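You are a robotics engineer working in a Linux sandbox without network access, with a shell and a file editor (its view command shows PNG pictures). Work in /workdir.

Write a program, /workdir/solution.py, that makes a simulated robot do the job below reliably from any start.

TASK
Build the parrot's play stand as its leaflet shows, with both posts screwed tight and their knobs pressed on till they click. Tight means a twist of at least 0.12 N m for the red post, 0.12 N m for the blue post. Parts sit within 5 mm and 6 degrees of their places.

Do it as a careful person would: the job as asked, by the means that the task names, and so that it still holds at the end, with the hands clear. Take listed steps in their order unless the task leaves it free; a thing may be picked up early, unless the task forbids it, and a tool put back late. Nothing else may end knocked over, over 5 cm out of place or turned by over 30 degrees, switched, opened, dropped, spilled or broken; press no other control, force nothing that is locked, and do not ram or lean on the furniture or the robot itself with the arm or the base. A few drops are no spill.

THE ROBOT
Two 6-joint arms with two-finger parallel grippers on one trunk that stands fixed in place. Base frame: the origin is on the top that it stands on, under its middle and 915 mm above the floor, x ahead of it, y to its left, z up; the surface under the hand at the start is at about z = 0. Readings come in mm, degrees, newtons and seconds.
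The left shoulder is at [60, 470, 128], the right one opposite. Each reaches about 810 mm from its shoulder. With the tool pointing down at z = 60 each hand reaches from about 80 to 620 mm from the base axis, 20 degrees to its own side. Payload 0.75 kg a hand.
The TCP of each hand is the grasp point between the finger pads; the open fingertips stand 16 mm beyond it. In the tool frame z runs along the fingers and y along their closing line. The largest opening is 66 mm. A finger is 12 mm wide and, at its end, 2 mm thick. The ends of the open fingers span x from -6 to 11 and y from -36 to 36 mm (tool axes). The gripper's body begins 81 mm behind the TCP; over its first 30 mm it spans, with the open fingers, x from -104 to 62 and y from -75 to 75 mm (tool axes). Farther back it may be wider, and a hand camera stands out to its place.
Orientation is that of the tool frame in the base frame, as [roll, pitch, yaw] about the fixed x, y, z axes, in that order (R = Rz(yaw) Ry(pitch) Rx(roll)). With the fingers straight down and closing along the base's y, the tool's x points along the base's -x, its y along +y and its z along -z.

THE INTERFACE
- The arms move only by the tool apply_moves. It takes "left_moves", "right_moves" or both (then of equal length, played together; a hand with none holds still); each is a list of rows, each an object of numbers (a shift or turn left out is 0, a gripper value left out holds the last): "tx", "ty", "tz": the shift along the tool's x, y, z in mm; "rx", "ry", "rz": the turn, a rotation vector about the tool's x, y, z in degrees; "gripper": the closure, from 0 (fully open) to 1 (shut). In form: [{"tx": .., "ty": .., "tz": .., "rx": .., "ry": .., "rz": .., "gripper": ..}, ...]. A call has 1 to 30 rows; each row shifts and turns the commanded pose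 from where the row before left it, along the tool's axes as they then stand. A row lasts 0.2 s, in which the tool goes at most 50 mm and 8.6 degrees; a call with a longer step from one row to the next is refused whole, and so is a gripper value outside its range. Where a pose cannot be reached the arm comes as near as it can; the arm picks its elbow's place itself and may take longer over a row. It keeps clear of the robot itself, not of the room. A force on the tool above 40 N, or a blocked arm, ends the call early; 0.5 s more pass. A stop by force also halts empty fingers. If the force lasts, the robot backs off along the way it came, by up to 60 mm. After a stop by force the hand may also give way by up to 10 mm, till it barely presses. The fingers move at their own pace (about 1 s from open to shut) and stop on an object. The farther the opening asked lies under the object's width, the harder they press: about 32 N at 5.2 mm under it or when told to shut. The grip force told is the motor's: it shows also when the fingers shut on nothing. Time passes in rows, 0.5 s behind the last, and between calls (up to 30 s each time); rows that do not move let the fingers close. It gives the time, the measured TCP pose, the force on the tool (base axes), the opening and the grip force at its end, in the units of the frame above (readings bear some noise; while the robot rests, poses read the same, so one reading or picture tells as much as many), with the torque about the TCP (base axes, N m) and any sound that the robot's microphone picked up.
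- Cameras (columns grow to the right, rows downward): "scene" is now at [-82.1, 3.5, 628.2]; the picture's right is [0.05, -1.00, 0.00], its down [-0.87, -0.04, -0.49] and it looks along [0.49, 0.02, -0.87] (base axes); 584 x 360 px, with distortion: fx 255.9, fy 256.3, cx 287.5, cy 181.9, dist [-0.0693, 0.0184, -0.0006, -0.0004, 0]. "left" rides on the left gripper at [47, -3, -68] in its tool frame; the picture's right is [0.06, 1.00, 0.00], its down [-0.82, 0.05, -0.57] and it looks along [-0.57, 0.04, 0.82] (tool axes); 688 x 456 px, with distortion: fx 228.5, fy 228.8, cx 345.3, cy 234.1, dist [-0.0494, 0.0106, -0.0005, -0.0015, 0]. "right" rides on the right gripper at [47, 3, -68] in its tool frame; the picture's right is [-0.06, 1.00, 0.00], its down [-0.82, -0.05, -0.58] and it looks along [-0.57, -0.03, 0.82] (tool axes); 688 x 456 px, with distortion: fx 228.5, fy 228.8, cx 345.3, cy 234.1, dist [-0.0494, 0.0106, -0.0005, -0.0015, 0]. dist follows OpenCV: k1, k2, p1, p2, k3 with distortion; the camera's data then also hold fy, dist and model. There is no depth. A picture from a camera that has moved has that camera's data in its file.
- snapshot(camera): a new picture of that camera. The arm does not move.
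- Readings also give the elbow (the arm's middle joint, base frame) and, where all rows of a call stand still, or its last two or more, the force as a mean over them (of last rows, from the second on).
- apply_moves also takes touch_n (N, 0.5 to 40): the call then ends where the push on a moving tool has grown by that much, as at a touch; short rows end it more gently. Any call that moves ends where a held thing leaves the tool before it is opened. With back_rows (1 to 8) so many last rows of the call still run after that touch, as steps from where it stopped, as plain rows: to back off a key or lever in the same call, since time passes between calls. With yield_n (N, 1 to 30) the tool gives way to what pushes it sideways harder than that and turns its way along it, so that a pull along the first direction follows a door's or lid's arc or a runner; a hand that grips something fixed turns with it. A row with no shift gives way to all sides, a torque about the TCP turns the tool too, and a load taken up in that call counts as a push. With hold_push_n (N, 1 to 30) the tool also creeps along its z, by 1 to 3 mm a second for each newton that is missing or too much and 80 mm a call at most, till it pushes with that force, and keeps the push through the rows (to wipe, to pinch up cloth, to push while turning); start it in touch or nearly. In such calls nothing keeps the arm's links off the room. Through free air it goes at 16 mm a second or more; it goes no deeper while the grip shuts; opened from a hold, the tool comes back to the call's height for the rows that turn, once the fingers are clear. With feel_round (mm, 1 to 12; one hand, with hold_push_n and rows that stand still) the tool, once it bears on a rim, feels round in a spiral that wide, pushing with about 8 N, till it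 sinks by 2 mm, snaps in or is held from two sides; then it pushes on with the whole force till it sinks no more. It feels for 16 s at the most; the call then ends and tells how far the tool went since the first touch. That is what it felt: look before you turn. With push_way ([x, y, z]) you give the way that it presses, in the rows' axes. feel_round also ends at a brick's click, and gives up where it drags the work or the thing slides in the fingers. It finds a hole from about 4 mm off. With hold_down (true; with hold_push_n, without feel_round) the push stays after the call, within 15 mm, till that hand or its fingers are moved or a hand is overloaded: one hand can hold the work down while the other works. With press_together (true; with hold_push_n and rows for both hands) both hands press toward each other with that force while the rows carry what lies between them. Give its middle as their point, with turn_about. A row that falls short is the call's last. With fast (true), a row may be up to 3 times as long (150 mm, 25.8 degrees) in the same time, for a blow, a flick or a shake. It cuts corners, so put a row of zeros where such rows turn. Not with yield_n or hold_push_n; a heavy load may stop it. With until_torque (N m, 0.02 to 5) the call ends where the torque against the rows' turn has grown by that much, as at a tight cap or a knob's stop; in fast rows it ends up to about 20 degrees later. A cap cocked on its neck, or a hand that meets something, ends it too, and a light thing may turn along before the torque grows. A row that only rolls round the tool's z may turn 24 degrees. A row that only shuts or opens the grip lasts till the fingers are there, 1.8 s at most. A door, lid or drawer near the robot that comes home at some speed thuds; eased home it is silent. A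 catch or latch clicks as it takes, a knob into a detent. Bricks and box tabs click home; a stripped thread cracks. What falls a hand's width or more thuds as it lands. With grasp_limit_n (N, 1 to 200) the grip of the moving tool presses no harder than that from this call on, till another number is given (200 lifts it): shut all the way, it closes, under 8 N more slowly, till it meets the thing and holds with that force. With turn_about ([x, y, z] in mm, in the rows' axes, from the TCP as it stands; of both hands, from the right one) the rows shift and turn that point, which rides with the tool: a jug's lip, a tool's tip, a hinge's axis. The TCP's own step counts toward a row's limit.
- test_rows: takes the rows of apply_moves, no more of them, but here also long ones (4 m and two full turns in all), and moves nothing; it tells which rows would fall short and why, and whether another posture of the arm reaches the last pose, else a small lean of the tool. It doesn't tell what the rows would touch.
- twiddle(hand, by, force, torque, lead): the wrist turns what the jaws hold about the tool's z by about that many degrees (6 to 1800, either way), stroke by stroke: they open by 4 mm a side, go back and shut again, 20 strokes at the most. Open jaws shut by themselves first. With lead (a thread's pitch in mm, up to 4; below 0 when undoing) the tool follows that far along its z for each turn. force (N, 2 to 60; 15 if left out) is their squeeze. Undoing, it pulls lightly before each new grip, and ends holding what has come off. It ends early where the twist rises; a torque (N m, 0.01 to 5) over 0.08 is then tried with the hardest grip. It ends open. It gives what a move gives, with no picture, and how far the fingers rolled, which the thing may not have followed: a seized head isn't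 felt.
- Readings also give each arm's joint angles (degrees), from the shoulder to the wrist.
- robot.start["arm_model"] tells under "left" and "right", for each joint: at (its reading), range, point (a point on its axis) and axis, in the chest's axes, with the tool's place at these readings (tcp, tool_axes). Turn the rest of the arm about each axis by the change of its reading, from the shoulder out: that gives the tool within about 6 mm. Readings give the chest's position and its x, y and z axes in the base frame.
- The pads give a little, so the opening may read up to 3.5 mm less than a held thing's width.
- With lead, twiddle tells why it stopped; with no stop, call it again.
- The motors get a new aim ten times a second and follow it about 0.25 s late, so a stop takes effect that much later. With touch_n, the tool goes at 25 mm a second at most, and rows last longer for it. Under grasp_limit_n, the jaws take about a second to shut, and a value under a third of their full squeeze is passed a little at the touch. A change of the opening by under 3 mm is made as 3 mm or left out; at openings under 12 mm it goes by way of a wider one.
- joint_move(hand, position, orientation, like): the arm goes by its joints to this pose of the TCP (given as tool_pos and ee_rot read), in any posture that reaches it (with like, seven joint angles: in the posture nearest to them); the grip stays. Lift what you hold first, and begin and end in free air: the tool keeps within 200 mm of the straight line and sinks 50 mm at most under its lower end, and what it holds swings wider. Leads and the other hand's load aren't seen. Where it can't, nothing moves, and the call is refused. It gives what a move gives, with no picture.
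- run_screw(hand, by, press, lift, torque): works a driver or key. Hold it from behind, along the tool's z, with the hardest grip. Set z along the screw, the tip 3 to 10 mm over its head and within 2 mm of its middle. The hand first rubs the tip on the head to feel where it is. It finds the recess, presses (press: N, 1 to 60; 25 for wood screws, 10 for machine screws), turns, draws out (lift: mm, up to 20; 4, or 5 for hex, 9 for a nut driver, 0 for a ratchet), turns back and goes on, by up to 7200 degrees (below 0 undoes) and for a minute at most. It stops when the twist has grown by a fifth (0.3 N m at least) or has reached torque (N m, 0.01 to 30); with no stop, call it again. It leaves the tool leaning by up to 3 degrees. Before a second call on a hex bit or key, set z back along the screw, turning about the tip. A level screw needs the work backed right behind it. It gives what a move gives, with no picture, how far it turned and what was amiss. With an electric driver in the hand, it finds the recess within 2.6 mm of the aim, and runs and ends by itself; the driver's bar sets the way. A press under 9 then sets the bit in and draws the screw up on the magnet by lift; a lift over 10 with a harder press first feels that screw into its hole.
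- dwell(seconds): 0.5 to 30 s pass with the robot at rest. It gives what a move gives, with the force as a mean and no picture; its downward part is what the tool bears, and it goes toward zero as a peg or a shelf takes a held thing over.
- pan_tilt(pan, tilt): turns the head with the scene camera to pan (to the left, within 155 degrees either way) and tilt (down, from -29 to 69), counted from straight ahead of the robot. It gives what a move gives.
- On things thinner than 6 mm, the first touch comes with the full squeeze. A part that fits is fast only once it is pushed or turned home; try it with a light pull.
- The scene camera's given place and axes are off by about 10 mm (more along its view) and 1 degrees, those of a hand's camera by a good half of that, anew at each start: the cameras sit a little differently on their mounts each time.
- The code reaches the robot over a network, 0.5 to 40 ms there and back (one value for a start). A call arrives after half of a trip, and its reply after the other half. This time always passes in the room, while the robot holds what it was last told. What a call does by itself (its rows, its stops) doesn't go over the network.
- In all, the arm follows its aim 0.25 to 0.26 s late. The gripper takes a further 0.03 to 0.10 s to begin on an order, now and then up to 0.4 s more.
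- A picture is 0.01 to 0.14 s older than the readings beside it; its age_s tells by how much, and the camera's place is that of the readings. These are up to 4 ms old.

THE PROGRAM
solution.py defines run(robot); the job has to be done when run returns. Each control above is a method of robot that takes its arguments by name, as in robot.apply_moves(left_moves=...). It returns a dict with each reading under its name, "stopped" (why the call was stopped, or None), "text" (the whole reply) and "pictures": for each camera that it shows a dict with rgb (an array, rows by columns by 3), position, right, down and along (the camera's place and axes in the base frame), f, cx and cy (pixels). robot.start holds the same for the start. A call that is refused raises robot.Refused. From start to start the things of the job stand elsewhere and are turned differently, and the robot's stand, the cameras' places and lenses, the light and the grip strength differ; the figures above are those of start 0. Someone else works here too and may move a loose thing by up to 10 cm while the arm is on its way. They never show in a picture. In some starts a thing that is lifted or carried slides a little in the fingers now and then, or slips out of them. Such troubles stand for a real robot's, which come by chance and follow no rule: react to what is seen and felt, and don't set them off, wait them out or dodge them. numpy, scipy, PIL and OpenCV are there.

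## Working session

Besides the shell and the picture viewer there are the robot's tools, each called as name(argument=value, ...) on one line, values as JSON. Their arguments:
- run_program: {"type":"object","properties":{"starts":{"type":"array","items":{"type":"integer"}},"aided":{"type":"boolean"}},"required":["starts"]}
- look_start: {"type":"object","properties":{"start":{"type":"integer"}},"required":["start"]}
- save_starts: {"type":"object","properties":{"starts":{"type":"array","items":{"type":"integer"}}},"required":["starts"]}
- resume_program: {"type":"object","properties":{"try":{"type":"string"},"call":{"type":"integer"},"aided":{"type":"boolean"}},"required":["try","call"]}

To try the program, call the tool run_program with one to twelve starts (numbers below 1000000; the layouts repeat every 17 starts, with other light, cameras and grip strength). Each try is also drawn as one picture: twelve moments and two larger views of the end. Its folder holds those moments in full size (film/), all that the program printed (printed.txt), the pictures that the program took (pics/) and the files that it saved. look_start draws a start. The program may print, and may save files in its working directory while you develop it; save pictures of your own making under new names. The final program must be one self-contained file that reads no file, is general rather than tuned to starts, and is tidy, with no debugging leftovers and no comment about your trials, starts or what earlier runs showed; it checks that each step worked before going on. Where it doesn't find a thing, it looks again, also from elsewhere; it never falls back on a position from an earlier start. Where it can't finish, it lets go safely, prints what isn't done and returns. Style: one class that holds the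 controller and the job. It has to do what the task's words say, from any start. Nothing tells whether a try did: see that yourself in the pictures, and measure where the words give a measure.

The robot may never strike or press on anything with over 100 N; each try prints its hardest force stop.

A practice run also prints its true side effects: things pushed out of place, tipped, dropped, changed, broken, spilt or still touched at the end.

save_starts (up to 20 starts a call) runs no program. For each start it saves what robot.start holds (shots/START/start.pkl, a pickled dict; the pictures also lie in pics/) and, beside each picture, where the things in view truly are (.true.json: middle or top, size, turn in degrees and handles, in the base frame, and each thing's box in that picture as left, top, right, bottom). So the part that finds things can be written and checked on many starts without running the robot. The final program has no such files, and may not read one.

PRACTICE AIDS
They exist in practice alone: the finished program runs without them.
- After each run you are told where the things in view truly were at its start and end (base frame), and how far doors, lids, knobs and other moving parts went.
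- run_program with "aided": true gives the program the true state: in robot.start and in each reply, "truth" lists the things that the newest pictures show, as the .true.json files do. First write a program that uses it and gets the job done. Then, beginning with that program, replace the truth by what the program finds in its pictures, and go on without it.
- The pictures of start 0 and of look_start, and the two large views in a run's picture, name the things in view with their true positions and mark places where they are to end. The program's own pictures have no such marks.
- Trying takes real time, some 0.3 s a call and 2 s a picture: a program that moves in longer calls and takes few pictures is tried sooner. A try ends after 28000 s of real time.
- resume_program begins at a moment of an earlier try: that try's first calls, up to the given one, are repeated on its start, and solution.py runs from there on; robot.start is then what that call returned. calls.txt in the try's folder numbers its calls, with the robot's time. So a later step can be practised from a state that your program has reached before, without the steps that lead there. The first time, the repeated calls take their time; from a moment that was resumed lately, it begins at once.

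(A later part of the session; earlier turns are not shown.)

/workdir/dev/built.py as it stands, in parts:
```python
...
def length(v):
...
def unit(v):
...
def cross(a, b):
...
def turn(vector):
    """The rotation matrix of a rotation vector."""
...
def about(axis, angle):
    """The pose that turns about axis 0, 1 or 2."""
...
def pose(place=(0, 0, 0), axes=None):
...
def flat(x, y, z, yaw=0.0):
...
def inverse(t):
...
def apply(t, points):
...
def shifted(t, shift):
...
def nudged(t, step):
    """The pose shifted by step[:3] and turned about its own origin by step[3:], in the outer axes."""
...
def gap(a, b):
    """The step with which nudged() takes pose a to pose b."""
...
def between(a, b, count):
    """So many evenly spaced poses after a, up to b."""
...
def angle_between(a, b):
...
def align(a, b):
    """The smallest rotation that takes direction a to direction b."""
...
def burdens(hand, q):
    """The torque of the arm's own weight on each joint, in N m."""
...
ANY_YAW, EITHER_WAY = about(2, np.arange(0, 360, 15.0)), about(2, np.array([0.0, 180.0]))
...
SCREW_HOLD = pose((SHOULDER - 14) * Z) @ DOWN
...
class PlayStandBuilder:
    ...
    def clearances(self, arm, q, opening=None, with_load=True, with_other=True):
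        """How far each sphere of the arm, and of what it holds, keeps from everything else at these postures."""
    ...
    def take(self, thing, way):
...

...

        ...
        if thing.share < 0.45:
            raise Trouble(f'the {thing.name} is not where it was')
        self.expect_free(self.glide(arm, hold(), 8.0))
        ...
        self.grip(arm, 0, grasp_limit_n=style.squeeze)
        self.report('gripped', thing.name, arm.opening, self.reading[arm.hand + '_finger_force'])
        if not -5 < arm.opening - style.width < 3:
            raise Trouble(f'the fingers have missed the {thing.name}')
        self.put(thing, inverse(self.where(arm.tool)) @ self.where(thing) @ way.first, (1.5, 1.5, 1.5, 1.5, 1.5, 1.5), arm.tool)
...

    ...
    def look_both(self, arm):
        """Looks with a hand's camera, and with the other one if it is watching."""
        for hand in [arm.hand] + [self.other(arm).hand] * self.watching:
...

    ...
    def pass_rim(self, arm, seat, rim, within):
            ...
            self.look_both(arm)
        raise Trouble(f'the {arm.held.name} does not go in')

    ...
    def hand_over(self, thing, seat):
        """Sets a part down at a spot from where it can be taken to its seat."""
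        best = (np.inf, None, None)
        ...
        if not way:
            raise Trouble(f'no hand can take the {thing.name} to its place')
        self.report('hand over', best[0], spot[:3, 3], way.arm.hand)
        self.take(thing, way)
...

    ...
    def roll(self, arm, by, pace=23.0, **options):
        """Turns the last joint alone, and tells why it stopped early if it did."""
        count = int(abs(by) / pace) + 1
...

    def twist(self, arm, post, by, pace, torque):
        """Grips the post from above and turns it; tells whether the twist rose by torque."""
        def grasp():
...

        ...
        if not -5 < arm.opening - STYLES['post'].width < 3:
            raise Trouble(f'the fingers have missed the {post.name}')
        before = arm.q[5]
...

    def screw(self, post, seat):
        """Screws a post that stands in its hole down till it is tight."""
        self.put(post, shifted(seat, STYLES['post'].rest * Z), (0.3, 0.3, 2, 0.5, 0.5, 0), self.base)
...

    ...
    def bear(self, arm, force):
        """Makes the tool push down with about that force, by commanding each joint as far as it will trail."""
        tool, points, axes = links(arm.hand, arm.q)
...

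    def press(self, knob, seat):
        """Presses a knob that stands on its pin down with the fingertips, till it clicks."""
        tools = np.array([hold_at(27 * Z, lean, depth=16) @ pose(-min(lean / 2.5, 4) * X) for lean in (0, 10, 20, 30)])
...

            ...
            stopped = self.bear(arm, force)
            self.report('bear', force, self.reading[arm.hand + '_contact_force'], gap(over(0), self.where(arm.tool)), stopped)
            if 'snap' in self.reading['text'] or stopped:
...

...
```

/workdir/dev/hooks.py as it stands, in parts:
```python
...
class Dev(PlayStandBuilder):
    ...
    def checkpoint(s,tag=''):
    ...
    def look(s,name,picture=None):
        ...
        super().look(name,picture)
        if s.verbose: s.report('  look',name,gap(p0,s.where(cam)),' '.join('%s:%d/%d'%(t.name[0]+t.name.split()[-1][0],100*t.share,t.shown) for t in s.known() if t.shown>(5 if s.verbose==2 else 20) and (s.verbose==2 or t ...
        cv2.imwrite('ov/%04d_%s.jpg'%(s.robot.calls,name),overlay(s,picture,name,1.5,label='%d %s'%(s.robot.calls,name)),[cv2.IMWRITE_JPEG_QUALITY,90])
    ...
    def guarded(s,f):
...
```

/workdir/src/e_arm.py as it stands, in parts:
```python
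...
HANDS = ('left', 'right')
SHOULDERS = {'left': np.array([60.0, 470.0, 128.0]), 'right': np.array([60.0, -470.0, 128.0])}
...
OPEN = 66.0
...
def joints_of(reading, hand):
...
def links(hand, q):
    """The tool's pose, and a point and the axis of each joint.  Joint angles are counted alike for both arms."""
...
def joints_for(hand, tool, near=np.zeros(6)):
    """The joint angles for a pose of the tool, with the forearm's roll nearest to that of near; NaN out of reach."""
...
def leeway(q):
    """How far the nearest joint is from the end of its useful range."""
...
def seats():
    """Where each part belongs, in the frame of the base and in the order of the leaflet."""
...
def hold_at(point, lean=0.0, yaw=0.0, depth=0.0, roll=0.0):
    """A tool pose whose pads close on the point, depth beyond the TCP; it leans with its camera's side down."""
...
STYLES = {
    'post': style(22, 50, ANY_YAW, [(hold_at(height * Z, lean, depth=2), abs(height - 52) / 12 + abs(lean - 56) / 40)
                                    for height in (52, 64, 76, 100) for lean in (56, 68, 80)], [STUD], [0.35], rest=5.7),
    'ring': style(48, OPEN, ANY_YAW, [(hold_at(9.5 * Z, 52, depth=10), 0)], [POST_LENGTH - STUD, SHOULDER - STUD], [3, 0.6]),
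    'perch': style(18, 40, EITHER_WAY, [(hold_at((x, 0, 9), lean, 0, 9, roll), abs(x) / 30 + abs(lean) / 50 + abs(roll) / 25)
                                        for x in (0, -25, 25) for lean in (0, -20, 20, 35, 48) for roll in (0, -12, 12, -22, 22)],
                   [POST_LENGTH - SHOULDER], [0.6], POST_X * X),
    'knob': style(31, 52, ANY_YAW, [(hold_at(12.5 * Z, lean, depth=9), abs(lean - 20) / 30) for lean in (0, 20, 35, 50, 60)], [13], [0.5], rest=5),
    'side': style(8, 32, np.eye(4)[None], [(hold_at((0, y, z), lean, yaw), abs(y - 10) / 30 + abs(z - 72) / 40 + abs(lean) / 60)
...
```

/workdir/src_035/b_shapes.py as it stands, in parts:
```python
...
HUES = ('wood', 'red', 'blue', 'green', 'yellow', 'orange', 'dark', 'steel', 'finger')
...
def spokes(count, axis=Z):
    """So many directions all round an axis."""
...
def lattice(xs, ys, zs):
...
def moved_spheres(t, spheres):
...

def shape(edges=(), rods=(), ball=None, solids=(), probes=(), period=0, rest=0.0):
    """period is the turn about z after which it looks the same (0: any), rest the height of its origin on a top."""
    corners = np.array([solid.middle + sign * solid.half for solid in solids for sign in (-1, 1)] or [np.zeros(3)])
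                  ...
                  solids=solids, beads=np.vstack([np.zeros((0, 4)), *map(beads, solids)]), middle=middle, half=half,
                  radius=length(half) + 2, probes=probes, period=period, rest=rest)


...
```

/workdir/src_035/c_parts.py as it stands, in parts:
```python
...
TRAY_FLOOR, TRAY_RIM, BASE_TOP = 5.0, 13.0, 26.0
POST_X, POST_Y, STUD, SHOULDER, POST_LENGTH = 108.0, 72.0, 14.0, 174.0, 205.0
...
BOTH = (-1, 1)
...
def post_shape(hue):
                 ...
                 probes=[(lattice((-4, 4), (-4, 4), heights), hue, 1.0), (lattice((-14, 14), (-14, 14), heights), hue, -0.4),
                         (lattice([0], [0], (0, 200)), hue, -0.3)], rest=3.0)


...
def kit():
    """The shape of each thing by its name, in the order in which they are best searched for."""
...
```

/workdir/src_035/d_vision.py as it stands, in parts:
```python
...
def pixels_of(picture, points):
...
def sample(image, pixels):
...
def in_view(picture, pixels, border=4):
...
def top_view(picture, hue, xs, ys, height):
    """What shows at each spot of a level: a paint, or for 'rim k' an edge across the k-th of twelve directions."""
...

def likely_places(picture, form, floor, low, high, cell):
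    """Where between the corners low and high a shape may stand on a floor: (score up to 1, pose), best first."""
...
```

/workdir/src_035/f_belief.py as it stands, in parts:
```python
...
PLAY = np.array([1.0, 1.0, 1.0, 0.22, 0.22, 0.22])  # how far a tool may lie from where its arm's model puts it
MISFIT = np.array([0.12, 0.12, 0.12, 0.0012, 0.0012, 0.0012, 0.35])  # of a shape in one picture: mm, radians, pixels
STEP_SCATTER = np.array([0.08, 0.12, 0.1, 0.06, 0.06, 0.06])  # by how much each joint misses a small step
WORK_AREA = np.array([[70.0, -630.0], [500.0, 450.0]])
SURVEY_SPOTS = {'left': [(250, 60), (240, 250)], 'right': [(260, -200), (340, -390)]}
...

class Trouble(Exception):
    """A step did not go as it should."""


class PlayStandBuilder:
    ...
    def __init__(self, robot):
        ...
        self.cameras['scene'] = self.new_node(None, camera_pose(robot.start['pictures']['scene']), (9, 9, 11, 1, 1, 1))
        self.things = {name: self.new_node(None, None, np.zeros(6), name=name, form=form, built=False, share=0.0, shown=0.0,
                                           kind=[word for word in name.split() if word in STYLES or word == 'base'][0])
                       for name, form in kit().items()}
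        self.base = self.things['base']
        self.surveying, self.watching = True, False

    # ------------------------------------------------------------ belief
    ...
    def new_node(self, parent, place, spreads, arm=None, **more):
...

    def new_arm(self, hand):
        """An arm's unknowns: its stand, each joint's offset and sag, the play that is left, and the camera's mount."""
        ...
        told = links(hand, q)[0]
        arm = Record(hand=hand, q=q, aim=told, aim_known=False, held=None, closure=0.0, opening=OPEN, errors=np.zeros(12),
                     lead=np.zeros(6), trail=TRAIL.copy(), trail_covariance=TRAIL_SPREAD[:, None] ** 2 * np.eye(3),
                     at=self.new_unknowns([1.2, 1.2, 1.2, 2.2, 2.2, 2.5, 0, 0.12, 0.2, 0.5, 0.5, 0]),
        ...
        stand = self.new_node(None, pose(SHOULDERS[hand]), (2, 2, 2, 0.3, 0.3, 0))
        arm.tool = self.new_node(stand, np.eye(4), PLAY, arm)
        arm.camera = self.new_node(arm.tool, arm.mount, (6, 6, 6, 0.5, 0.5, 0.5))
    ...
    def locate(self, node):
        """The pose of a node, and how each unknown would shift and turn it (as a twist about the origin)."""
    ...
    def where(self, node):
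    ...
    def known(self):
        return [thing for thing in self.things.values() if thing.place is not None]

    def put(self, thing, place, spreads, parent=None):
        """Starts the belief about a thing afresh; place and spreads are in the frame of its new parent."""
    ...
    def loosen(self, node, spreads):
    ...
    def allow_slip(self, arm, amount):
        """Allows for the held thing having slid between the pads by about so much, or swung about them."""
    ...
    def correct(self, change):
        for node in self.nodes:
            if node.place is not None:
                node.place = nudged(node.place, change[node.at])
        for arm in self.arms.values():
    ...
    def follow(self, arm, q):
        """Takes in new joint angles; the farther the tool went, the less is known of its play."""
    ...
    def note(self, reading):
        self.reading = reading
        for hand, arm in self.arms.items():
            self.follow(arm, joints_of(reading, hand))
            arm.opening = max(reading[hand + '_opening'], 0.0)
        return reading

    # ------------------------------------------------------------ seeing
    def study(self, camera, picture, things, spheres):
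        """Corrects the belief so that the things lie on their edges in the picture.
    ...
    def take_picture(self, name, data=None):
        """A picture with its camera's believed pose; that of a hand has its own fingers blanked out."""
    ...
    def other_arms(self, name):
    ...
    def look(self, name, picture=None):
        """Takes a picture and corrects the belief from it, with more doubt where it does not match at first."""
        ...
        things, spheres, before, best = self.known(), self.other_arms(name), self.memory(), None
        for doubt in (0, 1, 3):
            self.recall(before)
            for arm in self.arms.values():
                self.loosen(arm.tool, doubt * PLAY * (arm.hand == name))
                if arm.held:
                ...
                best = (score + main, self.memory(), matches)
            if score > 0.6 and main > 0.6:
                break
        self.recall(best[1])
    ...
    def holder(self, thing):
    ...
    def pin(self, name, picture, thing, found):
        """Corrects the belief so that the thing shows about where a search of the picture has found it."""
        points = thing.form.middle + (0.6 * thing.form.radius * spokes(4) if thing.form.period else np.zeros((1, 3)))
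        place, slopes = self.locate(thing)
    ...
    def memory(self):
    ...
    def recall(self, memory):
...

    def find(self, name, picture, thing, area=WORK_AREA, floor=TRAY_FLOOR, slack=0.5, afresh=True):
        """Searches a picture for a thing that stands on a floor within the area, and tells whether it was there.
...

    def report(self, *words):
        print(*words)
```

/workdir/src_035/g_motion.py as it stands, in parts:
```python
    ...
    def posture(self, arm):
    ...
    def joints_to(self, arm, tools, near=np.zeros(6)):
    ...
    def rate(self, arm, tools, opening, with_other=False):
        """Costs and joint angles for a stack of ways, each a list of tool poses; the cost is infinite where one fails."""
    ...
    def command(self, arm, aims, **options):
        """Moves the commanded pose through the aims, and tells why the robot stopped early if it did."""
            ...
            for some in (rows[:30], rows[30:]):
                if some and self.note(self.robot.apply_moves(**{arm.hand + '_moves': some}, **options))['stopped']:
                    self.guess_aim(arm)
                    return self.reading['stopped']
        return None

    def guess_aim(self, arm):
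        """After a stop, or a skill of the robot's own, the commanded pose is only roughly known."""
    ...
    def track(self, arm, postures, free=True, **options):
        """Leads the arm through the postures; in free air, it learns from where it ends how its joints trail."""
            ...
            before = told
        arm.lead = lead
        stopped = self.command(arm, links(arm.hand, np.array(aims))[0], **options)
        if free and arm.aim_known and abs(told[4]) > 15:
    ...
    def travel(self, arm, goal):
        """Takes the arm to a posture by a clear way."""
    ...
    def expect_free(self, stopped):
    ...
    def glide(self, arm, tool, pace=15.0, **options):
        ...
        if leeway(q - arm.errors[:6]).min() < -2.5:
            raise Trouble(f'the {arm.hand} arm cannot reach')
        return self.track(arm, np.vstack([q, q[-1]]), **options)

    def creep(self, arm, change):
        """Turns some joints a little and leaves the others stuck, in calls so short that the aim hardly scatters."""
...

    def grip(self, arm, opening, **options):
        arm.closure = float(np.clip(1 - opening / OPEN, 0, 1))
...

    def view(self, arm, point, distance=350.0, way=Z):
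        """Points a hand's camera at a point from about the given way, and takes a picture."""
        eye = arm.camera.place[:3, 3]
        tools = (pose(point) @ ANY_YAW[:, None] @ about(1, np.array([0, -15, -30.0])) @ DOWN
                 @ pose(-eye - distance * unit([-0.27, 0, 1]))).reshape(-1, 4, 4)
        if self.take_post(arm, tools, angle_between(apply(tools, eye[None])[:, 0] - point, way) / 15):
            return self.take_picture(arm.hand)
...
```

```bash
cd /workdir; cp -r src src_038; python3 - <<'E'
import re
def sub(path,old,new,count=1):
    s=open(path).read();assert old in s,(path,old[:50]);open(path,'w').write(s.replace(old,new,count))
g='src/g_motion.py'
s=open(g).read();a=s.index("    def creep(");b=s.index("    def grip(")
s=s[:a]+'''    def creep(self, arm, change, **options):
        """Turns some joints a little; the others are told to stay where their friction holds them best."""
        self.expect_free(self.track(arm, self.posture(arm) + np.outer((0.5, 1, 1), change), **options))

    def wiggle(self, arm, change, ways):
        """Turns the commanded joints by change, and swings them to and fro along three ways."""
        times = np.linspace(0, 1, 17)[1:, None]
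        swings = np.sqrt(np.abs(np.sin(np.pi * times))) * np.sin(2 * np.pi * (times * [2.5, 2.5, 1.6] + [0, 0.25, 0]))
        aims = joints_for(arm.hand, arm.aim, arm.q) + np.minimum(4 * times, 1) * change + swings @ ways
        self.expect_free(self.command(arm, links(arm.hand, aims)[0]))

'''+s[b:]
open(g,'w').write(s)
sub(g,"        arm.lead = lead\n","")
sub(g,'''                    self.guess_aim(arm)
                    return self.reading['stopped']
        return None
''','''                    self.guess_aim(arm)
                    return self.reading['stopped']
        return None
''')
f='src/f_belief.py'
sub(f,"STEP_SCATTER = np.array([0.08, 0.12, 0.1, 0.06, 0.06, 0.06])  # by how much each joint misses a small step\n",
"WRIST, SHOULDER_JOINT = np.array([0, 0, 0, 1, 1, 1.0]), np.eye(6)[1]\n")
sub(f,"lead=np.zeros(6), trail=","trail=")
sub(f,"arm.tool = self.new_node(stand, np.eye(4), PLAY, arm)","arm.tool = self.new_node(stand, np.eye(4), PLAY, arm, ends=np.outer(BOTH, 15 * Y))")
sub(f,'''        self.things = {name: self.new_node(None, None, np.zeros(6), name=name, form=form, built=False, share=0.0, shown=0.0,
                                           kind=[word for word in name.split() if word in STYLES or word == 'base'][0])
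                       for name, form in kit().items()}
        self.base = self.things['base']
        self.surveying, self.watching = True, False
''','''        self.things = {name: self.new_thing(name, form) for name, form in kit().items()}
        self.base = self.things['base']
        self.surveying, self.watching, self.clicks = True, False, 0
''')
sub(f,'''    def new_arm(self''','''    def new_thing(self, name, form):
        """A thing is found while its place is known; it is fast once it is screwed tight or has clicked."""
        kind = next((word for word in name.split() if word in STYLES), 'base')
        return self.new_node(None, np.eye(4), np.zeros(6), name=name, form=form, kind=kind, style=STYLES.get(kind),
                             ends=STYLES[kind].ends if kind in STYLES else None, seat=seats().get(name),
                             found=False, fast=kind not in ('post', 'knob'), share=0.0, shown=0.0)

    def new_arm(self''')
sub(f,"return [thing for thing in self.things.values() if thing.place is not None]","return [thing for thing in self.things.values() if thing.found and (thing.parent is not self.base or self.base.found)]")
sub(f,'''            if node.place is not None:
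                node.place = nudged(node.place, change[node.at])''','''            node.place = nudged(node.place, change[node.at])''')
sub(f,'''        self.reading = reading
        for hand, arm in self.arms.items():
            self.follow(arm, joints_of(reading, hand))
            arm.opening = max(reading[hand + '_opening'], 0.0)
        return reading
''','''        """Takes in a reply of the robot, and tells why the call was stopped if it was."""
        self.reading = reading
        self.clicks += 'snap' in reading['text']
        for hand, arm in self.arms.items():
            self.follow(arm, joints_of(reading, hand))
            arm.opening = max(reading[hand + '_opening'], 0.0)
        for arm in self.arms.values():
            if arm.held and (arm.opening < arm.grasped - 4 or 'left the tool' in (reading['stopped'] or '')):
                thing, arm.held = arm.held, None
                self.put(thing, self.where(thing), np.zeros(6))
                thing.found = False
                self.guess_aim(arm)
                raise Trouble(f'the {thing.name} has slipped out of the fingers')
        return reading['stopped']
''')
sub(f,"held=None, closure=0.0,","held=None, grasped=0.0, closure=0.0,")
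sub(g,"**{arm.hand + '_moves': some}, **options))['stopped']:","**{arm.hand + '_moves': some}, **options)):")
sub(f,"for doubt in (0, 1, 3):","for doubt in (0, 1, 3, 7):")
sub(f,"self.loosen(arm.tool, doubt * PLAY * (arm.hand == name))","self.loosen(arm.tool, min(doubt, 3) * PLAY * (arm.hand == name))")
sub(f,"            if score > 0.6 and main > 0.6:\n","            if score > 0.6 and main > 0.6 or doubt == 3 and main > 0.45:\n")
s=open(f).read();a=s.index("    def find(");b=s.index("    def report(")
s=s[:a]+'''    def find(self, name, picture, thing, area=WORK_AREA, floors=(TRAY_FLOOR,), slack=0.5, fallen=False, afresh=True):
        """Searches a picture for a thing that rests on one of the floors within the area, and tells whether it was there.

        Unless afresh, the thing is taken to be where it was and the camera to be off.
        """
        camera, before, best = self.cameras[name], self.memory(), (0.0, None)
        others = [other for other in self.known() if other is not thing and other.parent is not thing]
        spheres = np.vstack([self.other_arms(name), *[moved_spheres(self.where(other), other.form.beads)
                                                       for other in others if other is not self.base]])

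        def possible(place, floor):
            beads = moved_spheres(place, thing.form.beads)
            return self.room(beads, others).min() > -4 and (floor < BASE_TOP or self.room(beads - [0, 0, 9, 0], others).min() < 0)

        places = [(score, place) for floor in floors for lie in thing.form.lies[:None if fallen else 1]
                  for score, place in likely_places(picture, thing.form, lie, floor, *area)[:40]
                  if score > 0.45 and (not afresh or possible(place, floor))]
        for score, place in sorted(places, key=lambda found: -found[0])[:4 + 4 * fallen]:
            if afresh:
                self.put(thing, place, (100, 100, slack, 0.3, 0.3, 30 * turnable(thing.form, place)))
            self.pin(name, picture, thing, place)
            self.study(camera, picture, [thing], spheres)
            self.report('  cand', thing.name, name, round(float(score), 2), place[:3, 3], round(thing.share, 2), round(thing.shown))
            if thing.share > 0.5 and thing.shown > 10 and score * thing.share > best[0]:
                best = (score * thing.share, self.memory())
            self.recall(before)
            picture.pose = self.where(camera)
            if best[0] > 0.7:
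                break
        if best[1]:
            self.recall(best[1])
            picture.pose = self.where(camera)
            thing.found = True
        return best[1] is not None

'''+s[b:]
open(f,'w').write(s)
sub(f,"points = thing.form.middle + (0.6 * thing.form.radius * spokes(4) if thing.form.period else np.zeros((1, 3)))",
 "points = thing.form.middle + 0.6 * thing.form.radius * turnable(thing.form, found) * spokes(4) @ found[:3, :3]")
b='src/b_shapes.py'
sub(b,'''def shape(edges=(), rods=(), ball=None, solids=(), probes=(), period=0, rest=0.0):
    """period is the turn about z after which it looks the same (0: any), rest the height of its origin on a top."""''',
'''def shape(edges=(), rods=(), ball=None, solids=(), probes=(), period=0, rest=0.0, falls=()):
    """period is the turn about z after which it looks the same (0: any), rest the height of its origin on a top.

    falls are the other poses in which it may come to lie on a top.
    """''')
sub(b,"probes=probes, period=period, rest=rest)\n",'''probes=probes, period=period, lies=[pose(rest * Z), *falls])


def turnable(form, place):
    """Whether a turn about the vertical shows on a shape in that pose."""
    return bool(form.period or abs(place[2, 2]) < 0.9)
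''')
d='src/d_vision.py'
s=open(d).read();a=s.index("def likely_places(")
s=s[:a]+'''def likely_places(picture, form, lie, floor, low, high, cell=2.0):
    """Where between the corners low and high a shape may lie so on a floor: (score up to 1, pose), best first."""
    lie = shifted(lie, floor * Z)
    rim = int(max(np.abs(apply(lie, points)[:, :2]).max() for points, _, _ in form.probes) * 1.5 / cell) + 1
    xs, ys = [np.arange(a - rim * cell, b + rim * cell, cell) for a, b in zip(low, high)]
    size = np.array([len(xs), len(ys)]) - 2 * rim
    best, best_yaw, views = np.full(size, -9.0), np.zeros(size), {}
    for yaw in np.arange(0, max(form.period if lie[2, 2] > 0.9 else 360 * turnable(form, lie), 1), 4.0):
        score = np.zeros(size, np.float32)
        for points, hue, weight in form.probes:
            for x, y, z in apply(about(2, yaw) @ lie, points).round(1):
                if (hue, z) not in views:
                    views[hue, z] = top_view(picture, hue, xs, ys, z).astype(np.float32)
                i, j = rim + round(x / cell), rim + round(y / cell)
                score += np.float32(weight / len(points)) * views[hue, z][i:i + size[0], j:j + size[1]]
        best_yaw[score > best] = yaw
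        best = np.maximum(best, score)
    best = best / sum(max(weight, 0) for _, _, weight in form.probes)
    smooth = cv2.GaussianBlur(best, (0, 0), 0.8)
    span = 2 * int(15 / cell) + 1
    peaks = np.argwhere((smooth >= cv2.dilate(smooth, np.ones((span, span)))) & (best > 0.2))
    return sorted(((best[i, j], flat(xs[i + rim], ys[j + rim], 0, best_yaw[i, j]) @ lie) for i, j in peaks),
                  key=lambda found: -found[0])
'''
open(d,'w').write(s)
c='src/c_parts.py'
sub(c,"(lattice([0], [0], (0, 200)), hue, -0.3)], rest=3.0)","(lattice([0], [0], (0, 200)), hue, -0.3), (lattice([0], [0], (182, 190, 198)), 'wood', 0.1)],\n                 rest=3.0, falls=[pose((-94, 0, 11)) @ about(1, 90)])")
e='src/e_arm.py'
sub(e,"'perch': style(18, 40,","'perch': style(18, 30,")
sub(e,"[13], [0.5], rest=5),","[13], [0.5], rest=2),")
sub(e,'''[(hold_at(height * Z, lean, depth=2), abs(height - 52) / 12 + abs(lean - 56) / 40)
                                    for height in (52, 64, 76, 100) for lean in (56, 68, 80)], [STUD], [0.35], rest=5.7),''',
'''[(hold_at(height * Z, lean, depth=depth), abs(height - 52) / 12 + abs(lean - 56) / 40 + depth / 4)
                                    for height in (52, 64, 76, 100) for lean in (56, 68, 80) for depth in (2, 9)],
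                  [STUD], [0.35], rest=6.5),''')
E
cat > src/h_survey.py <<'E'

    # ------------------------------------------------------------ finding the parts

    def survey(self):
        """Finds every part, and learns how each arm and camera lies to its readings."""
        for arm in self.arms.values():
            self.take_picture(arm.hand, self.robot.start['pictures'][arm.hand])
            self.park(arm)
        picture = self.take_picture('scene')
        self.find('scene', picture, self.base, floors=[0], slack=0.1)
        for name, thing in self.things.items():
            if name.split()[0] in HUES:
                self.find('scene', picture, thing)
        for hand, spots in SURVEY_SPOTS.items():
            for spot in spots:
                picture = self.view(self.arms[hand], spot)
                if picture and spot is spots[0]:
                    self.find(hand, picture, self.base, floors=[0], slack=0.1, afresh=not self.base.found)
                if picture:
                    self.look(hand, picture)
                    for thing in self.things.values():
                        if not thing.found and thing is not self.base:
                            self.find(hand, picture, thing, area_around(spot))
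            self.park(self.arms[hand])
        for thing in self.things.values():
            if not thing.found:
                self.search(thing, WORK_AREA.mean(0))
        self.surveying = False

    def search(self, thing, around):
        """Looks for a thing, standing or fallen, around a spot and then ever farther from it."""
        thing.found = False
        floors = [0] if thing is self.base else [TRAY_FLOOR / 2, BASE_TOP]
        grid = lattice((170, 370), np.arange(-480, 400, 190), [0])[:, :2]
        for count, spot in enumerate([around, around, *grid[np.argsort(length(grid - around))]]):
            free = [arm for arm in self.arms.values() if not arm.held]
            for arm in sorted(free, key=lambda arm: length(SHOULDERS[arm.hand][:2] - spot), reverse=count == 1):
                self.park(self.other(arm))
                picture = self.view(arm, spot)
                if picture:
                    self.look(arm.hand, picture)
                    if self.find(arm.hand, picture, thing, area_around(spot), floors, 0.1 if thing is self.base else 3, fallen=True):
                        return
                    break
        raise Trouble(f'the {thing.name} is nowhere to be seen')
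E
python3 - <<'E'
def sub(path,old,new,count=1):
    s=open(path).read();assert old in s,(path,old[:50]);open(path,'w').write(s.replace(old,new,count))
g='/workdir/src/g_motion.py'
sub(g,'''    def view(self, arm, point, distance=350.0, way=Z):
        """Points a hand's camera at a point from about the given way, and takes a picture."""
        eye = arm.camera.place[:3, 3]
''','''    def view(self, arm, spot, distance=370.0):
        """Takes a picture of a spot on the table with a hand's camera from above, if the arm can."""
        eye, point = arm.camera.place[:3, 3], np.r_[spot, 0.0]
''')
sub(g,"[:, 0] - point, way) / 15)","[:, 0] - point, Z) / 15)")
f='/workdir/src/f_belief.py'
sub(f,'''class Trouble(''','''def area_around(spot):
    return np.clip(spot + np.array([[-170], [170]]), *WORK_AREA)


class Trouble(''')
E
cat > src/i_handling.py <<'E'

    # ------------------------------------------------------------ steering by sight

    def other(self, arm):
        return self.arms[HANDS[arm.hand == 'left']]

    def tool_for(self, arm, node, place):
        return place if node is arm.tool else place @ inverse(node.place)

    def look_both(self, arm):
        """Looks with a hand's camera, and with the other one if it is watching."""
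        for hand in [arm.hand] + [self.other(arm).hand] * self.watching:
            self.look(hand)

    def after_contact(self, arm):
        self.loosen(self.base, (0.5, 0.5, 0, 0, 0, 0.2))
        self.allow_slip(arm, 0.7)
        self.look_both(arm)

    def offsets(self, arm, node, goal, landing=False):
        """How a node, the tool or what it holds, lies to a goal.

        errors holds the sideways misses of its two ends, its tilt and its height, and rates how each joint changes
        them.  With landing, the misses and the tilt are those that it would have if the shoulder alone lowered it there.
        """
        place, slopes = self.locate(node)
        joints, misses = slopes[:, arm.at[:6]], apply(place, node.ends) - apply(goal, node.ends)
        shifts = np.array([joints[:3] + cross(joints[3:].T, end).T for end in apply(place, node.ends)])
        both = np.c_[np.r_[misses[:, :2].ravel(), gap(goal, place)[3:5], misses[:, 2].mean()],
                     np.vstack([*shifts[:, :2], joints[3:5], shifts[:, 2].mean(0)])]
        if landing:
            both[:6] -= np.outer(both[:6, 2], both[6] / both[6, 2])
        return Record(errors=both[:, 0], rates=both[:, 1:], aside=sideways(both[:, 0]), tilt=length(both[4:6, 0]),
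                      height=both[6, 0], lowest=misses[:, 2].min(), highest=misses[:, 2].max())

    def approach(self, arm, node, goal, now, height, leave):
        """Takes a step toward a pose so high over the goal: by the wrist if that will do, else by the whole arm."""
        errors = now.errors - height * np.eye(7)[6]
        change = trim(errors, now.rates, WRIST)
        if abs((errors + now.rates @ change)[6]) > leave:
            change = trim(errors, now.rates, WRIST + SHOULDER_JOINT)
        rest = errors + now.rates @ change
        if now.aside < 6 and abs(errors[6]) < 12 and sideways(rest) < 0.4 and length(rest[4:6]) < 1.4:
            self.creep(arm, change)
        else:
            self.expect_free(self.glide(arm, self.tool_for(arm, node, shifted(goal, height * Z)), 6.0))

    def steer(self, arm, node, goal, within, tries=3):
        """Brings a node to the pose that goal() gives, with a look before each step."""
        for attempt in range(tries + 1):
            self.look(arm.hand)
            now, leave = self.offsets(arm, node, goal()), max(within, 1.8)
            self.report('  miss', now.errors, now.aside)
            if now.aside < within and abs(now.height) < leave and now.tilt < leave:
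                return
            if attempt < tries:
                self.approach(arm, node, goal(), now, 0, leave - 0.5)
        if max(now.aside, abs(now.height)) > within + 3.5:
            raise Trouble(f'the {arm.hand} hand does not get where it should')

    def reach(self, arm, tool):
        q = self.joints_to(arm, tool)
        if leeway(q - arm.errors[:6]) < -2.5:
            raise Trouble(f'the {arm.hand} arm cannot reach')
        self.travel(arm, q)

    def back_off(self, arm, distance):
        self.expect_free(self.glide(arm, self.where(arm.tool) @ pose(-distance * Z)))

    def lift(self, arm, height):
        self.expect_free(self.glide(arm, shifted(self.where(arm.tool), height * Z), 10.0, free=False))

    # ------------------------------------------------------------ taking and leaving

    def rate_descents(self, arm, thing, tools, rise):
        """The costs of lowering a part from so high to where the tool has these poses, and of backing off from it."""
        led = shifted(tools[..., None, :, :], np.linspace(rise, 0, int(rise / 45) + 2)[:, None] * Z)
        return self.rate(arm, np.concatenate([led, led[..., -1:, :, :] @ pose(-thing.style.back * Z)], -3), thing.style.width + 12)[0]

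    def choose(self, thing, start, end, rise):
        """The best way to take a part at start, given that it is to be lowered to end from so high."""
        best, style = Record(cost=np.inf), thing.style
        holds = style.turns @ style.holds[:, None]
        taken = start @ holds
        for arm in self.arms.values():
            costs, _ = self.rate(arm, np.stack([taken @ pose(-style.back * Z), taken, shifted(taken, 30 * Z)], 2), style.opening)
            usable = np.flatnonzero(costs.min(1) < np.inf)
            for kind, onward in zip(usable, self.rate_descents(arm, thing, end @ holds[usable], rise)):
                cost = style.costs[kind] + costs[kind].min() + onward.min()
                if cost < best.cost:
                    best = Record(cost=cost, arm=arm, hold=style.holds[kind], turn=style.turns[costs[kind].argmin()])
        return best

    def take(self, thing, way):
        """Picks a part up."""
        arm, style = way.arm, thing.style
        self.park(self.other(arm))
        arm.closure = 1 - style.opening / OPEN

        def hold(back=0.0):
            if thing.share < 0.45:
                raise Trouble(f'the {thing.name} is not where it was')
            return self.where(thing) @ way.turn @ way.hold @ pose(-back * Z)

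        self.reach(arm, self.where(thing) @ way.turn @ way.hold @ pose(-style.back * Z))
        self.loosen(thing, (1.5, 1.5, 0, 0, 0, turnable(thing.form, thing.place)))
        self.steer(arm, arm.tool, lambda: hold(style.back), 2.5, 2)
        self.expect_free(self.glide(arm, hold(), 8.0))
        self.steer(arm, arm.tool, lambda: self.where(thing) @ way.turn @ way.hold, 1.5, 2)
        self.grip(arm, 0, grasp_limit_n=200)
        self.report('gripped', thing.name, arm.opening, self.reading[arm.hand + '_finger_force'])
        if not -6 < arm.opening - style.width < 3:
            raise Trouble(f'the fingers have missed the {thing.name}')
        self.put(thing, inverse(self.where(arm.tool)) @ self.where(thing) @ way.turn, np.full(6, 1.5), arm.tool)
        arm.held, arm.grasped = thing, arm.opening
        self.lift(arm, 30)
        self.look(arm.hand)
        self.report('in hand', gap(inverse(way.hold), thing.place))

    def carry(self, arm, ends, rise):
        """Takes the held part to so high over the best of these poses, and tells which that is."""
        thing = arm.held
        tools = ends @ inverse(thing.place)
        costs = self.rate_descents(arm, thing, tools, rise)
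        if costs.min() == np.inf:
            raise Trouble(f'the {thing.name} cannot be put there as it is held')
        self.reach(arm, shifted(tools[costs.argmin()], (rise + 6) * Z))
        self.allow_slip(arm, 1)
        self.look(arm.hand)
        return costs.argmin()

    def let_go(self, arm, parent=None):
        """Opens the fingers round the held part, and backs off from it."""
        thing, arm.held = arm.held, None
        place = self.where(thing) if parent is None else inverse(self.where(parent)) @ self.where(thing)
        self.put(thing, place, np.full(6, 1.5), parent)
        self.grip(arm, arm.grasped + 17)
        self.back_off(arm, thing.style.back)
        self.look_both(arm)

    def free_spots(self, thing):
        """Lists of poses at which a part could rest: on the base, and then on the bare table between the arms."""
        lies = thing.form.lies[0][None] if thing.kind != 'post' else about(2, np.arange(0, 360, 45.0)) @ thing.form.lies[1]
        others = [other for other in self.known() if other is not thing and other is not self.base]
        spots = (self.where(self.base) @ pose(lattice([0], (-70, -30), [BASE_TOP]))[:, None] @ lies).reshape(-1, 4, 4)
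        yield [spot for spot in spots if self.room(moved_spheres(spot, thing.form.beads), others).min() > 15 and thing.kind != 'post']
        for arm in self.arms.values():
            self.park(arm)
        picture = self.look('scene')
        xs, ys = np.arange(20.0, 520, 4), np.arange(-260.0, 260, 4)
        pixels = pixels_of(picture, lattice(xs, ys, [0])).reshape(len(xs), len(ys), 2)
        light, strength = [cv2.medianBlur(sample(image, pixels), 5) for image in (picture.light, picture.strength)]
        bare = (light > np.percentile(light, 85) - 0.17) & (strength < 0.11) & in_view(picture, pixels)
        room = 4 * cv2.distanceTransform(np.pad(bare, 1).astype(np.uint8), cv2.DIST_L2, 5)[1:-1, 1:-1]
        spots = (pose(lattice(xs[::4], ys[::4], [0]))[:, None] @ lies).reshape(-1, 4, 4)
        beads = moved_spheres(spots, thing.form.beads)
        spots = spots[(sample(room, (beads[..., 1::-1] - [ys[0], xs[0]]) / 4) > beads[..., 3] + 8).all(1)]
        yield spots[np.argsort(np.max([length(spots[:, :3, 3] - shoulder) for shoulder in SHOULDERS.values()], 0))][:40]

    def hand_over(self, thing):
        """Sets a part down at a spot from where it can be taken to its seat."""
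        best = (np.inf, None, None)
        for spots in self.free_spots(thing):
            for spot in spots:
                onward = self.choose(thing, spot, self.seat_of(thing), thing.style.rims[0] + 10)
                way = self.choose(thing, self.where(thing), spot, 20) if onward.cost < best[0] else onward
                if way.cost + onward.cost < best[0]:
                    best = (way.cost + onward.cost, way, spot)
            if best[1]:
                break
        _, way, spot = best
        if way:
            self.report('hand over', best[0], spot[:3, 3], way.arm.hand)
            self.take(thing, way)
            self.set_down(way.arm, spot[None])

    def set_down(self, arm, spots):
        """Leaves the held part at the best of these spots."""
        thing = arm.held
        ends = (np.asarray(spots)[:, None] @ thing.style.turns).reshape(-1, 4, 4)
        spot = ends[self.carry(arm, ends, 20)]
        self.steer(arm, thing, lambda: shifted(spot, 15 * Z), 4.0, 1)
        spot = pose(np.r_[self.where(thing)[:2, 3], spot[2, 3]], spot[:3, :3])
        self.expect_free(self.glide(arm, self.tool_for(arm, thing, shifted(spot, -2 * Z)), 4.0, free=False))
        self.let_go(arm)
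        self.put(thing, spot, (3, 3, 0.7, 0.3, 0.3, 3 * turnable(thing.form, spot)))
        self.look(arm.hand)

    def put_aside(self, arm):
        """Leaves the held part at any free spot."""
        for spots in self.free_spots(arm.held):
            try:
                if len(spots):
                    return self.set_down(arm, spots)
            except Trouble:
                if not arm.held:
                    raise
        raise Trouble(f'there is no room to put the {arm.held.name} down')

    # ------------------------------------------------------------ fitting

    def seat_of(self, thing):
        return self.where(self.base) @ thing.seat

    def is_seated(self, thing):
        """Whether a part is believed to rest at its seat, fast or not."""
        if not thing.found or self.holder(thing):
            return False
        place = inverse(self.seat_of(thing)) @ self.where(thing)
        ends = apply(place, thing.ends)
        misses = min(ends - thing.ends, ends[::-1] - thing.ends, key=lambda misses: length(misses).max())
        upright = thing.kind == 'rung' or angle_between(place[:3, 2], Z) < 6
        return upright and length(misses[:, :2]).max() < 5 and -4 < misses[:, 2].min() and misses[:, 2].max() < thing.style.rest + 4

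    def hover(self, arm, goal, within):
        """Brings the held part just over goal(), to where it is about to land on it."""
        for attempt in range(8):
            now = self.offsets(arm, arm.held, goal(), landing=True)
            self.report('  aim', now.errors, now.aside)
            if now.aside < within + 0.9 and now.tilt < 1.6 and 0.7 < now.lowest and now.height < 11 or attempt == 7:
                return now
            self.approach(arm, arm.held, goal(), now, 4.5 + now.height - now.lowest, 2.5)
            self.look_both(arm)

    def work_in(self, arm, goal, depth):
        """Rubs the held part about on what it bears on till it has sunk so far under goal(); tells whether it did."""
        for attempt in range(4):
            self.after_contact(arm)
            now = self.offsets(arm, arm.held, goal())
            self.report('rim', now.errors, now.highest)
            if now.highest < -depth or attempt == 3 or now.aside > 5 or now.tilt > 5:
                return now.highest < -depth
            across = unit(np.cross(Z, np.diff(apply(goal(), arm.held.ends), axis=0)[0]))
            swings = 1.2 * np.array([[1, 0, 1, 0], [0, 1, 0, 1], np.r_[across[:2], -across[:2]]])
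            steps = [trim(np.r_[errors, 0, 0, 0], now.rates, WRIST, level=True) for errors in (now.errors[:4], *swings)]
            self.wiggle(arm, steps[0] - (1.3 + max(now.lowest, 0)) / now.rates[6, 1] * SHOULDER_JOINT, np.array(steps[1:]))

    def pass_rim(self, arm, seat, rim, within):
        """Lowers the held part past a rim; seat(height) gives its pose that high over its seat."""
        for attempt in range(7):
            aside = 0.4 * np.sqrt(attempt) * turn(137 * attempt * Z) @ X
            now = self.hover(arm, lambda: shifted(seat(rim), aside), within)
            change = trim(np.r_[now.errors[:6], 0], now.rates, WRIST)
            self.creep(arm, change - (now.highest + now.rates[6] @ change + 4.5) / now.rates[6, 1] * SHOULDER_JOINT, free=False)
            if self.work_in(arm, lambda: shifted(seat(rim), aside), 2.2):
                return
            self.lift(arm, 6 - min(self.offsets(arm, arm.held, seat(rim)).lowest, 0))
            self.after_contact(arm)
        raise Trouble(f'the {arm.held.name} does not go in')

    def fetch(self, thing):
        """Takes a part so that it can be brought to its seat, by way of the other hand if need be."""
        for attempt in range(2):
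            way = self.choose(thing, self.where(thing), self.seat_of(thing), thing.style.rims[0] + 10)
            if way.cost < (np.inf if attempt else 8):
                self.report('way', thing.name, way.cost, way.arm.hand, way.hold[:3, 3])
                return self.take(thing, way)
            if not attempt:
                self.hand_over(thing)
        raise Trouble(f'no hand can take the {thing.name} to its place')

    def bring(self, arm):
        """Takes the held part to its seat and leaves it there."""
        thing, style = arm.held, arm.held.style
        spin = style.turns[self.carry(arm, self.seat_of(thing) @ style.turns, style.rims[0] + 10)]

        def seat(height):
            return shifted(self.seat_of(thing) @ spin, height * Z)

        self.checkpoint('hover')
        self.watching = style.within[-1] < 1 and self.watch(self.other(arm), apply(seat(style.rims[-1] + 3), style.ends))
        self.look_both(arm)
        if self.base.share < 0.3 and self.base.shown > 40:
            self.base.found = False
            raise Trouble('the base is not where it was')
        for rim, within in zip(style.rims, style.within):
            self.pass_rim(arm, seat, rim, within)
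        for height in np.linspace(rim - 5, style.rest - 2.5, int(rim / 45) + 2)[1:]:
            self.expect_free(self.glide(arm, self.tool_for(arm, thing, seat(height)), 5.0, free=False))
            if height > style.rest:
                self.after_contact(arm)
        if not self.work_in(arm, lambda: seat(style.rest + 3), 0):
            raise Trouble(f'the {thing.name} does not go all the way down')
        self.let_go(arm, self.base)
        self.watching = False
        self.report('left at', gap(seat(0), self.where(thing)), thing.share, thing.shown)
        if not self.is_seated(thing) or thing.share < 0.35 and thing.shown > 15:
            raise Trouble(f'the {thing.name} has not stayed in its place')
E
cat >> src/e_arm.py <<'E'


def sideways(errors):
    """The worse of the sideways misses of two ends."""
    return length(errors[:4].reshape(2, 2)).max()


def trim(errors, rates, joints, level=False):
    """The small turn of some joints that best undoes the sideways misses of two ends, a tilt and a height."""
    weights = 1 / np.array([0.3, 0.3, 0.3, 0.3, 0.7, 0.7, 0.4 if level else 1.5])
    rates = rates * joints * weights[:, None]
    return -np.linalg.solve(rates.T @ rates + 0.4 * np.eye(6), rates.T @ (errors * weights))
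E
```

```text
(no output)
```

```bash
cd /workdir; cat > src/j_job.py <<'E'

    # ------------------------------------------------------------ screwing

    def roll(self, arm, by, pace=23.0, **options):
        """Turns the last joint alone, and tells why it stopped early if it did."""
        count = min(int(abs(by) / pace) + 1, 30)
        arm.aim = arm.aim @ about(2, by)
        if self.note(self.robot.apply_moves(**{arm.hand + '_moves': [{'rz': by / count}] * count}, **options)):
            self.guess_aim(arm)
        return self.reading['stopped']

    def twist(self, arm, post, by, pace, torque):
        """Grips the post from above and turns it; tells whether the twist rose by torque."""
        def grasp():
            tool = self.where(arm.tool)
            return pose(apply(self.where(post), SCREW_HOLD[:3, 3]), align(tool[:3, 2], -Z) @ tool[:3, :3])

        self.steer(arm, arm.tool, grasp, 1.2)
        self.grip(arm, 0, grasp_limit_n=200)
        if not -6 < arm.opening - post.style.width < 3:
            raise Trouble(f'the fingers have missed the {post.name}')
        before = arm.q[5]
        stopped = self.roll(arm, by, pace, until_torque=torque)
        self.report('twist', torque, arm.q[5] - before, self.reading[arm.hand + '_torque'][2], bool(stopped), gap(post.seat, post.place)[2])
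        self.grip(arm, 40)
        self.loosen(post, (0.1, 0.1, 1.5, 0.3, 0.3, 0))
        self.loosen(self.base, (1.5, 1.5, 0, 0, 0, 0.7))
        if stopped and 'torque' not in stopped:
            raise Trouble(stopped)
        return bool(stopped)

    def screw(self, post):
        """Screws a post that stands in its hole down till it is tight."""
        def height():
            return gap(post.seat, post.place)[2]

        rise = gap(self.seat_of(post), self.where(post))[2]
        self.put(post, shifted(post.seat, rise * Z), (0.3, 0.3, 1.5, 0.5, 0.5, 0), self.base)
        held = ANY_YAW @ SCREW_HOLD
        ways = np.vstack([np.stack([held @ pose(away), held], 1) for away in (-70 * Z, 40 * X - 25 * Z, -40 * X - 25 * Z)])
        costs = {hand: self.rate(arm, self.where(post) @ ways, 40)[0] for hand, arm in self.arms.items()}
        arm = self.arms[min(HANDS, key=lambda hand: costs[hand].min())]
        near, on = ways[costs[arm.hand].argmin()]
        if costs[arm.hand].min() == np.inf:
            raise Trouble(f'no hand can turn the {post.name}')
        self.report('screw', arm.hand, costs[arm.hand].min(), near[:3, 3])
        self.park(self.other(arm))
        arm.closure = 1 - 40 / OPEN
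        self.reach(arm, self.where(post) @ near)
        self.steer(arm, arm.tool, lambda: self.where(post) @ near, 4.0, 2)
        self.expect_free(self.glide(arm, self.where(post) @ on, 8.0))
        for stroke in range(8):
            self.expect_free(self.roll(arm, -150 - arm.q[5]))
            if self.twist(arm, post, 300, 23 if height() > 3 else 10, 0.1):
                self.expect_free(self.roll(arm, np.clip(arm.q[5], -150, 90) - arm.q[5] - 1))
                post.fast = (self.twist(arm, post, 28, 4, 0.17) or self.twist(arm, post, 22, 4, 0.13)) and height() < 2
                if post.fast:
                    break
        self.look(arm.hand)
        self.report('height', gap(post.seat, post.place))
        self.expect_free(self.roll(arm, self.joints_to(arm, self.where(post) @ on)[5] - self.posture(arm)[5]))
        self.expect_free(self.glide(arm, self.where(post) @ near))
        if not post.fast:
            raise Trouble(f'the {post.name} does not get tight')

    # ------------------------------------------------------------ pressing

    def bear(self, arm, force):
        """Makes the tool push down with about that force, by commanding each joint as far as it will trail."""
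        tool, points, axes = links(arm.hand, arm.q)
        load = burdens(arm.hand, arm.q)
        extra = (cross(apply(tool, 16 * Z) - points, -force / 1000 * Z) * axes).sum(1)
        lead = np.clip(extra / 0.5, -1, 1)
        aim = links(arm.hand, arm.q + (arm.trail * np.c_[load - extra, lead, lead * np.abs(load - extra)]).sum(1))[0]
        return self.command(arm, [*between(arm.aim, aim, 3), aim, aim])

    def press(self, knob):
        """Presses a knob that stands on its pin down with the fingertips, till it clicks."""
        def over(height):
            return shifted(pose(self.where(knob)[:3, 3]) @ tool, height * Z)

        tools = np.array([hold_at(27 * Z, lean, depth=16) @ pose(-min(lean / 2.5, 4) * X) for lean in (0, 10, 20, 30)])
        tools = (ANY_YAW @ tools[:, None]).reshape(-1, 4, 4)
        ways = np.stack([shifted(tools, self.where(knob)[:3, 3] + height * Z) for height in (25, 4)], 1)
        costs = {hand: self.rate(arm, ways, 8)[0] + angle_between(tools[:, :3, 2], -Z) / 12 for hand, arm in self.arms.items()}
        arm = self.arms[min(HANDS, key=lambda hand: costs[hand].min())]
        tool = tools[costs[arm.hand].argmin()]
        if costs[arm.hand].min() == np.inf:
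            raise Trouble(f'no hand can press the {knob.name}')
        self.report('press', arm.hand, costs[arm.hand].min(), angle_between(tool[:3, 2], -Z))
        self.park(self.other(arm))
        self.grip(arm, 8)
        self.reach(arm, over(25))
        self.steer(arm, arm.tool, lambda: over(25), 4.0, 1)
        self.expect_free(self.glide(arm, over(6), 5.0))
        self.steer(arm, arm.tool, lambda: over(5), 1.2)
        self.expect_free(self.glide(arm, over(-3), 3.0, free=False))
        for force in (10, 17, 24, 30, 36):
            if self.clicked or self.bear(arm, force):
                break
            self.report('bear', force, self.reading[arm.hand + '_contact_force'], gap(over(0), self.where(arm.tool)))
        knob.fast = self.clicked
        self.expect_free(self.glide(arm, over(25), 5.0, free=False))
        self.loosen(knob, (0.5, 0.5, 2, 0, 0, 0))
        self.loosen(self.base, (1.5, 1.5, 0, 0, 0, 0.7))
        self.look(arm.hand)
        self.report('knob at', gap(knob.seat, knob.place))
        if not knob.fast:
            raise Trouble(f'the {knob.name} does not click')

    # ------------------------------------------------------------ the job

    def draw_back(self, arm):
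        """Gets a hand clear of whatever it is close to, with what it holds."""
        if arm.held:
            now = self.offsets(arm, arm.held, self.seat_of(arm.held))
            over_seat = length(gap(self.seat_of(arm.held), self.where(arm.held))[:2]) < 15
            self.lift(arm, max(25, over_seat * (arm.held.style.rims[0] + 15 - now.height)))
        elif self.clearances(arm, self.posture(arm)).min() < 12:
            self.grip(arm, arm.opening + 17 * (arm.closure > 0.95))
            for distance in (70, 35):
                if leeway(self.joints_to(arm, self.where(arm.tool) @ pose(-distance * Z)) - arm.errors[:6]) > 0:
                    return self.back_off(arm, distance)

    def confirm(self, thing):
        """Makes sure where a thing is: by a look at where it was, or else by a search."""
        spot = apply(self.where(thing), thing.form.middle)[:2]
        free = [arm for arm in self.arms.values() if not arm.held and thing.found]
        for arm in sorted(free, key=lambda arm: length(SHOULDERS[arm.hand][:2] - spot)):
            self.park(self.other(arm))
            picture = self.view(arm, spot)
            if picture:
                self.loosen(thing, (1.5, 1.5, 0, 0, 0, turnable(thing.form, thing.place)))
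                self.look(arm.hand, picture)
                if thing.share > 0.5 and thing.shown > 10:
                    return
        self.search(thing, spot)

    def recover(self, thing, regrip):
        """Gets the hands clear after trouble with a part, and makes sure where things are."""
        self.watching = False
        for arm in self.arms.values():
            self.draw_back(arm)
        self.confirm(self.base)
        if not self.holder(thing):
            self.confirm(thing)
        elif regrip:
            self.put_aside(self.holder(thing))

    def check_on_parts(self):
        """Looks over the table for loose parts that are no longer where they were."""
        self.look('scene')
        self.report('scene', ' '.join('%s:%d/%d' % (t.name[0] + t.name.split()[-1][0], 100 * t.share, t.shown) for t in self.known()))

    def install(self, thing):
        """Puts a part in its place and makes it fast, starting over after each trouble."""
        for attempt in range(6):
            try:
                if attempt or not thing.found:
                    self.recover(thing, regrip=attempt % 2 == 0)
                if not self.is_seated(thing):
                    if not self.holder(thing):
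                        self.check_on_parts()
                        self.fetch(thing)
                    self.clicked = False
                    self.bring(self.holder(thing))
                if not thing.fast:
                    (self.screw if thing.kind == 'post' else self.press)(thing)
                self.checkpoint('DONE ' + thing.name)
                return
            except (Trouble, self.robot.Refused) as trouble:
                self.report('TROUBLE', trouble)
                self.checkpoint('trouble')
        if not self.is_seated(thing):
            raise Trouble(f'the {thing.name} could not be put in its place')

    def inspect(self):
        """Looks the stand over with both hands; a part that neither sees in its place counts as lost."""
        shares = {}
        for arm in self.arms.values():
            self.park(self.other(arm))
            picture = self.view(arm, self.where(self.base)[:2, 3], 450)
            if picture:
                self.look(arm.hand, picture)
                for thing in self.known():
                    if thing.shown > 15:
                        shares[thing.name] = max(thing.share, shares.get(thing.name, 0))
        self.report('inspect', {name: round(float(share), 2) for name, share in shares.items()})
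        for name, share in shares.items():
            self.things[name].found = share > 0.25

    def left_to_do(self):
        return [thing for thing in map(self.things.get, seats()) if not (self.is_seated(thing) and thing.fast)]

    def build(self):
        self.survey()
        self.checkpoint('survey')
        for thing in self.left_to_do():
            self.install(thing)
        self.inspect()
        for thing in self.left_to_do():
            self.install(thing)

    def finish(self):
        """Leaves nothing in the hands, takes them out of the way and says what is not done."""
        for arm in self.arms.values():
            try:
                self.draw_back(arm)
                if arm.held:
                    self.put_aside(arm)
                self.park(arm)
            except (Trouble, self.robot.Refused) as trouble:
                print(trouble)
        names = [thing.name for thing in self.left_to_do()]
        print('Not done: ' + ', '.join(names) if names else 'The play stand is built.')

    def run(self):
        try:
            self.build()
        except (Trouble, self.robot.Refused) as trouble:
            print(f'Giving up: {trouble}')
        self.finish()
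E
sed -i "s/self.surveying, self.watching, self.clicks = True, False, 0/self.surveying, self.watching, self.clicked = True, False, False/; s/self.clicks += 'snap' in reading\['text'\]/self.clicked |= 'snap' in reading['text']/" src/f_belief.py
grep -n "form.rest\|\.built\|arm.lead" src/*.py
cat > solution.py <<'E'
import sys; sys.path.insert(0,'/workdir/dev')
from hooks import *
def run(robot):
    B=Dev(robot)
    B.guarded(B.run)
E
cat dev/build.py; cat dev/offline3.py | head -30
```

```text
import glob
def build():
    s=''.join(open(f).read() for f in sorted(glob.glob('/workdir/src/[a-z]_*.py')))
    open('/workdir/dev/built.py','w').write(s)
    return s
if __name__=='__main__': build()
from offline import *
for n in map(int,sys.argv[1:]):
    B=world(n);print('start',n,B.where(B.base)[:2,3],round(yaw_of(B.where(B.base))))
    B.park=lambda a:0;B.look=lambda name:develop(B.robot.start['pictures']['scene']);B.take=lambda *a:0;B.set_down=lambda *a:0
    for name,seat in seats().items():
        t=B.things[name];st=STYLES[t.kind];S=B.where(B.base)@seat
        w=B.choose(t,B.where(t),S,st.rims[0]+10)
        if w.cost>8:
            t0=time.time();B.hand_over(t,S);print(name,time.time()-t0)
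        B.put(t,seat,np.zeros(6),B.base)
```

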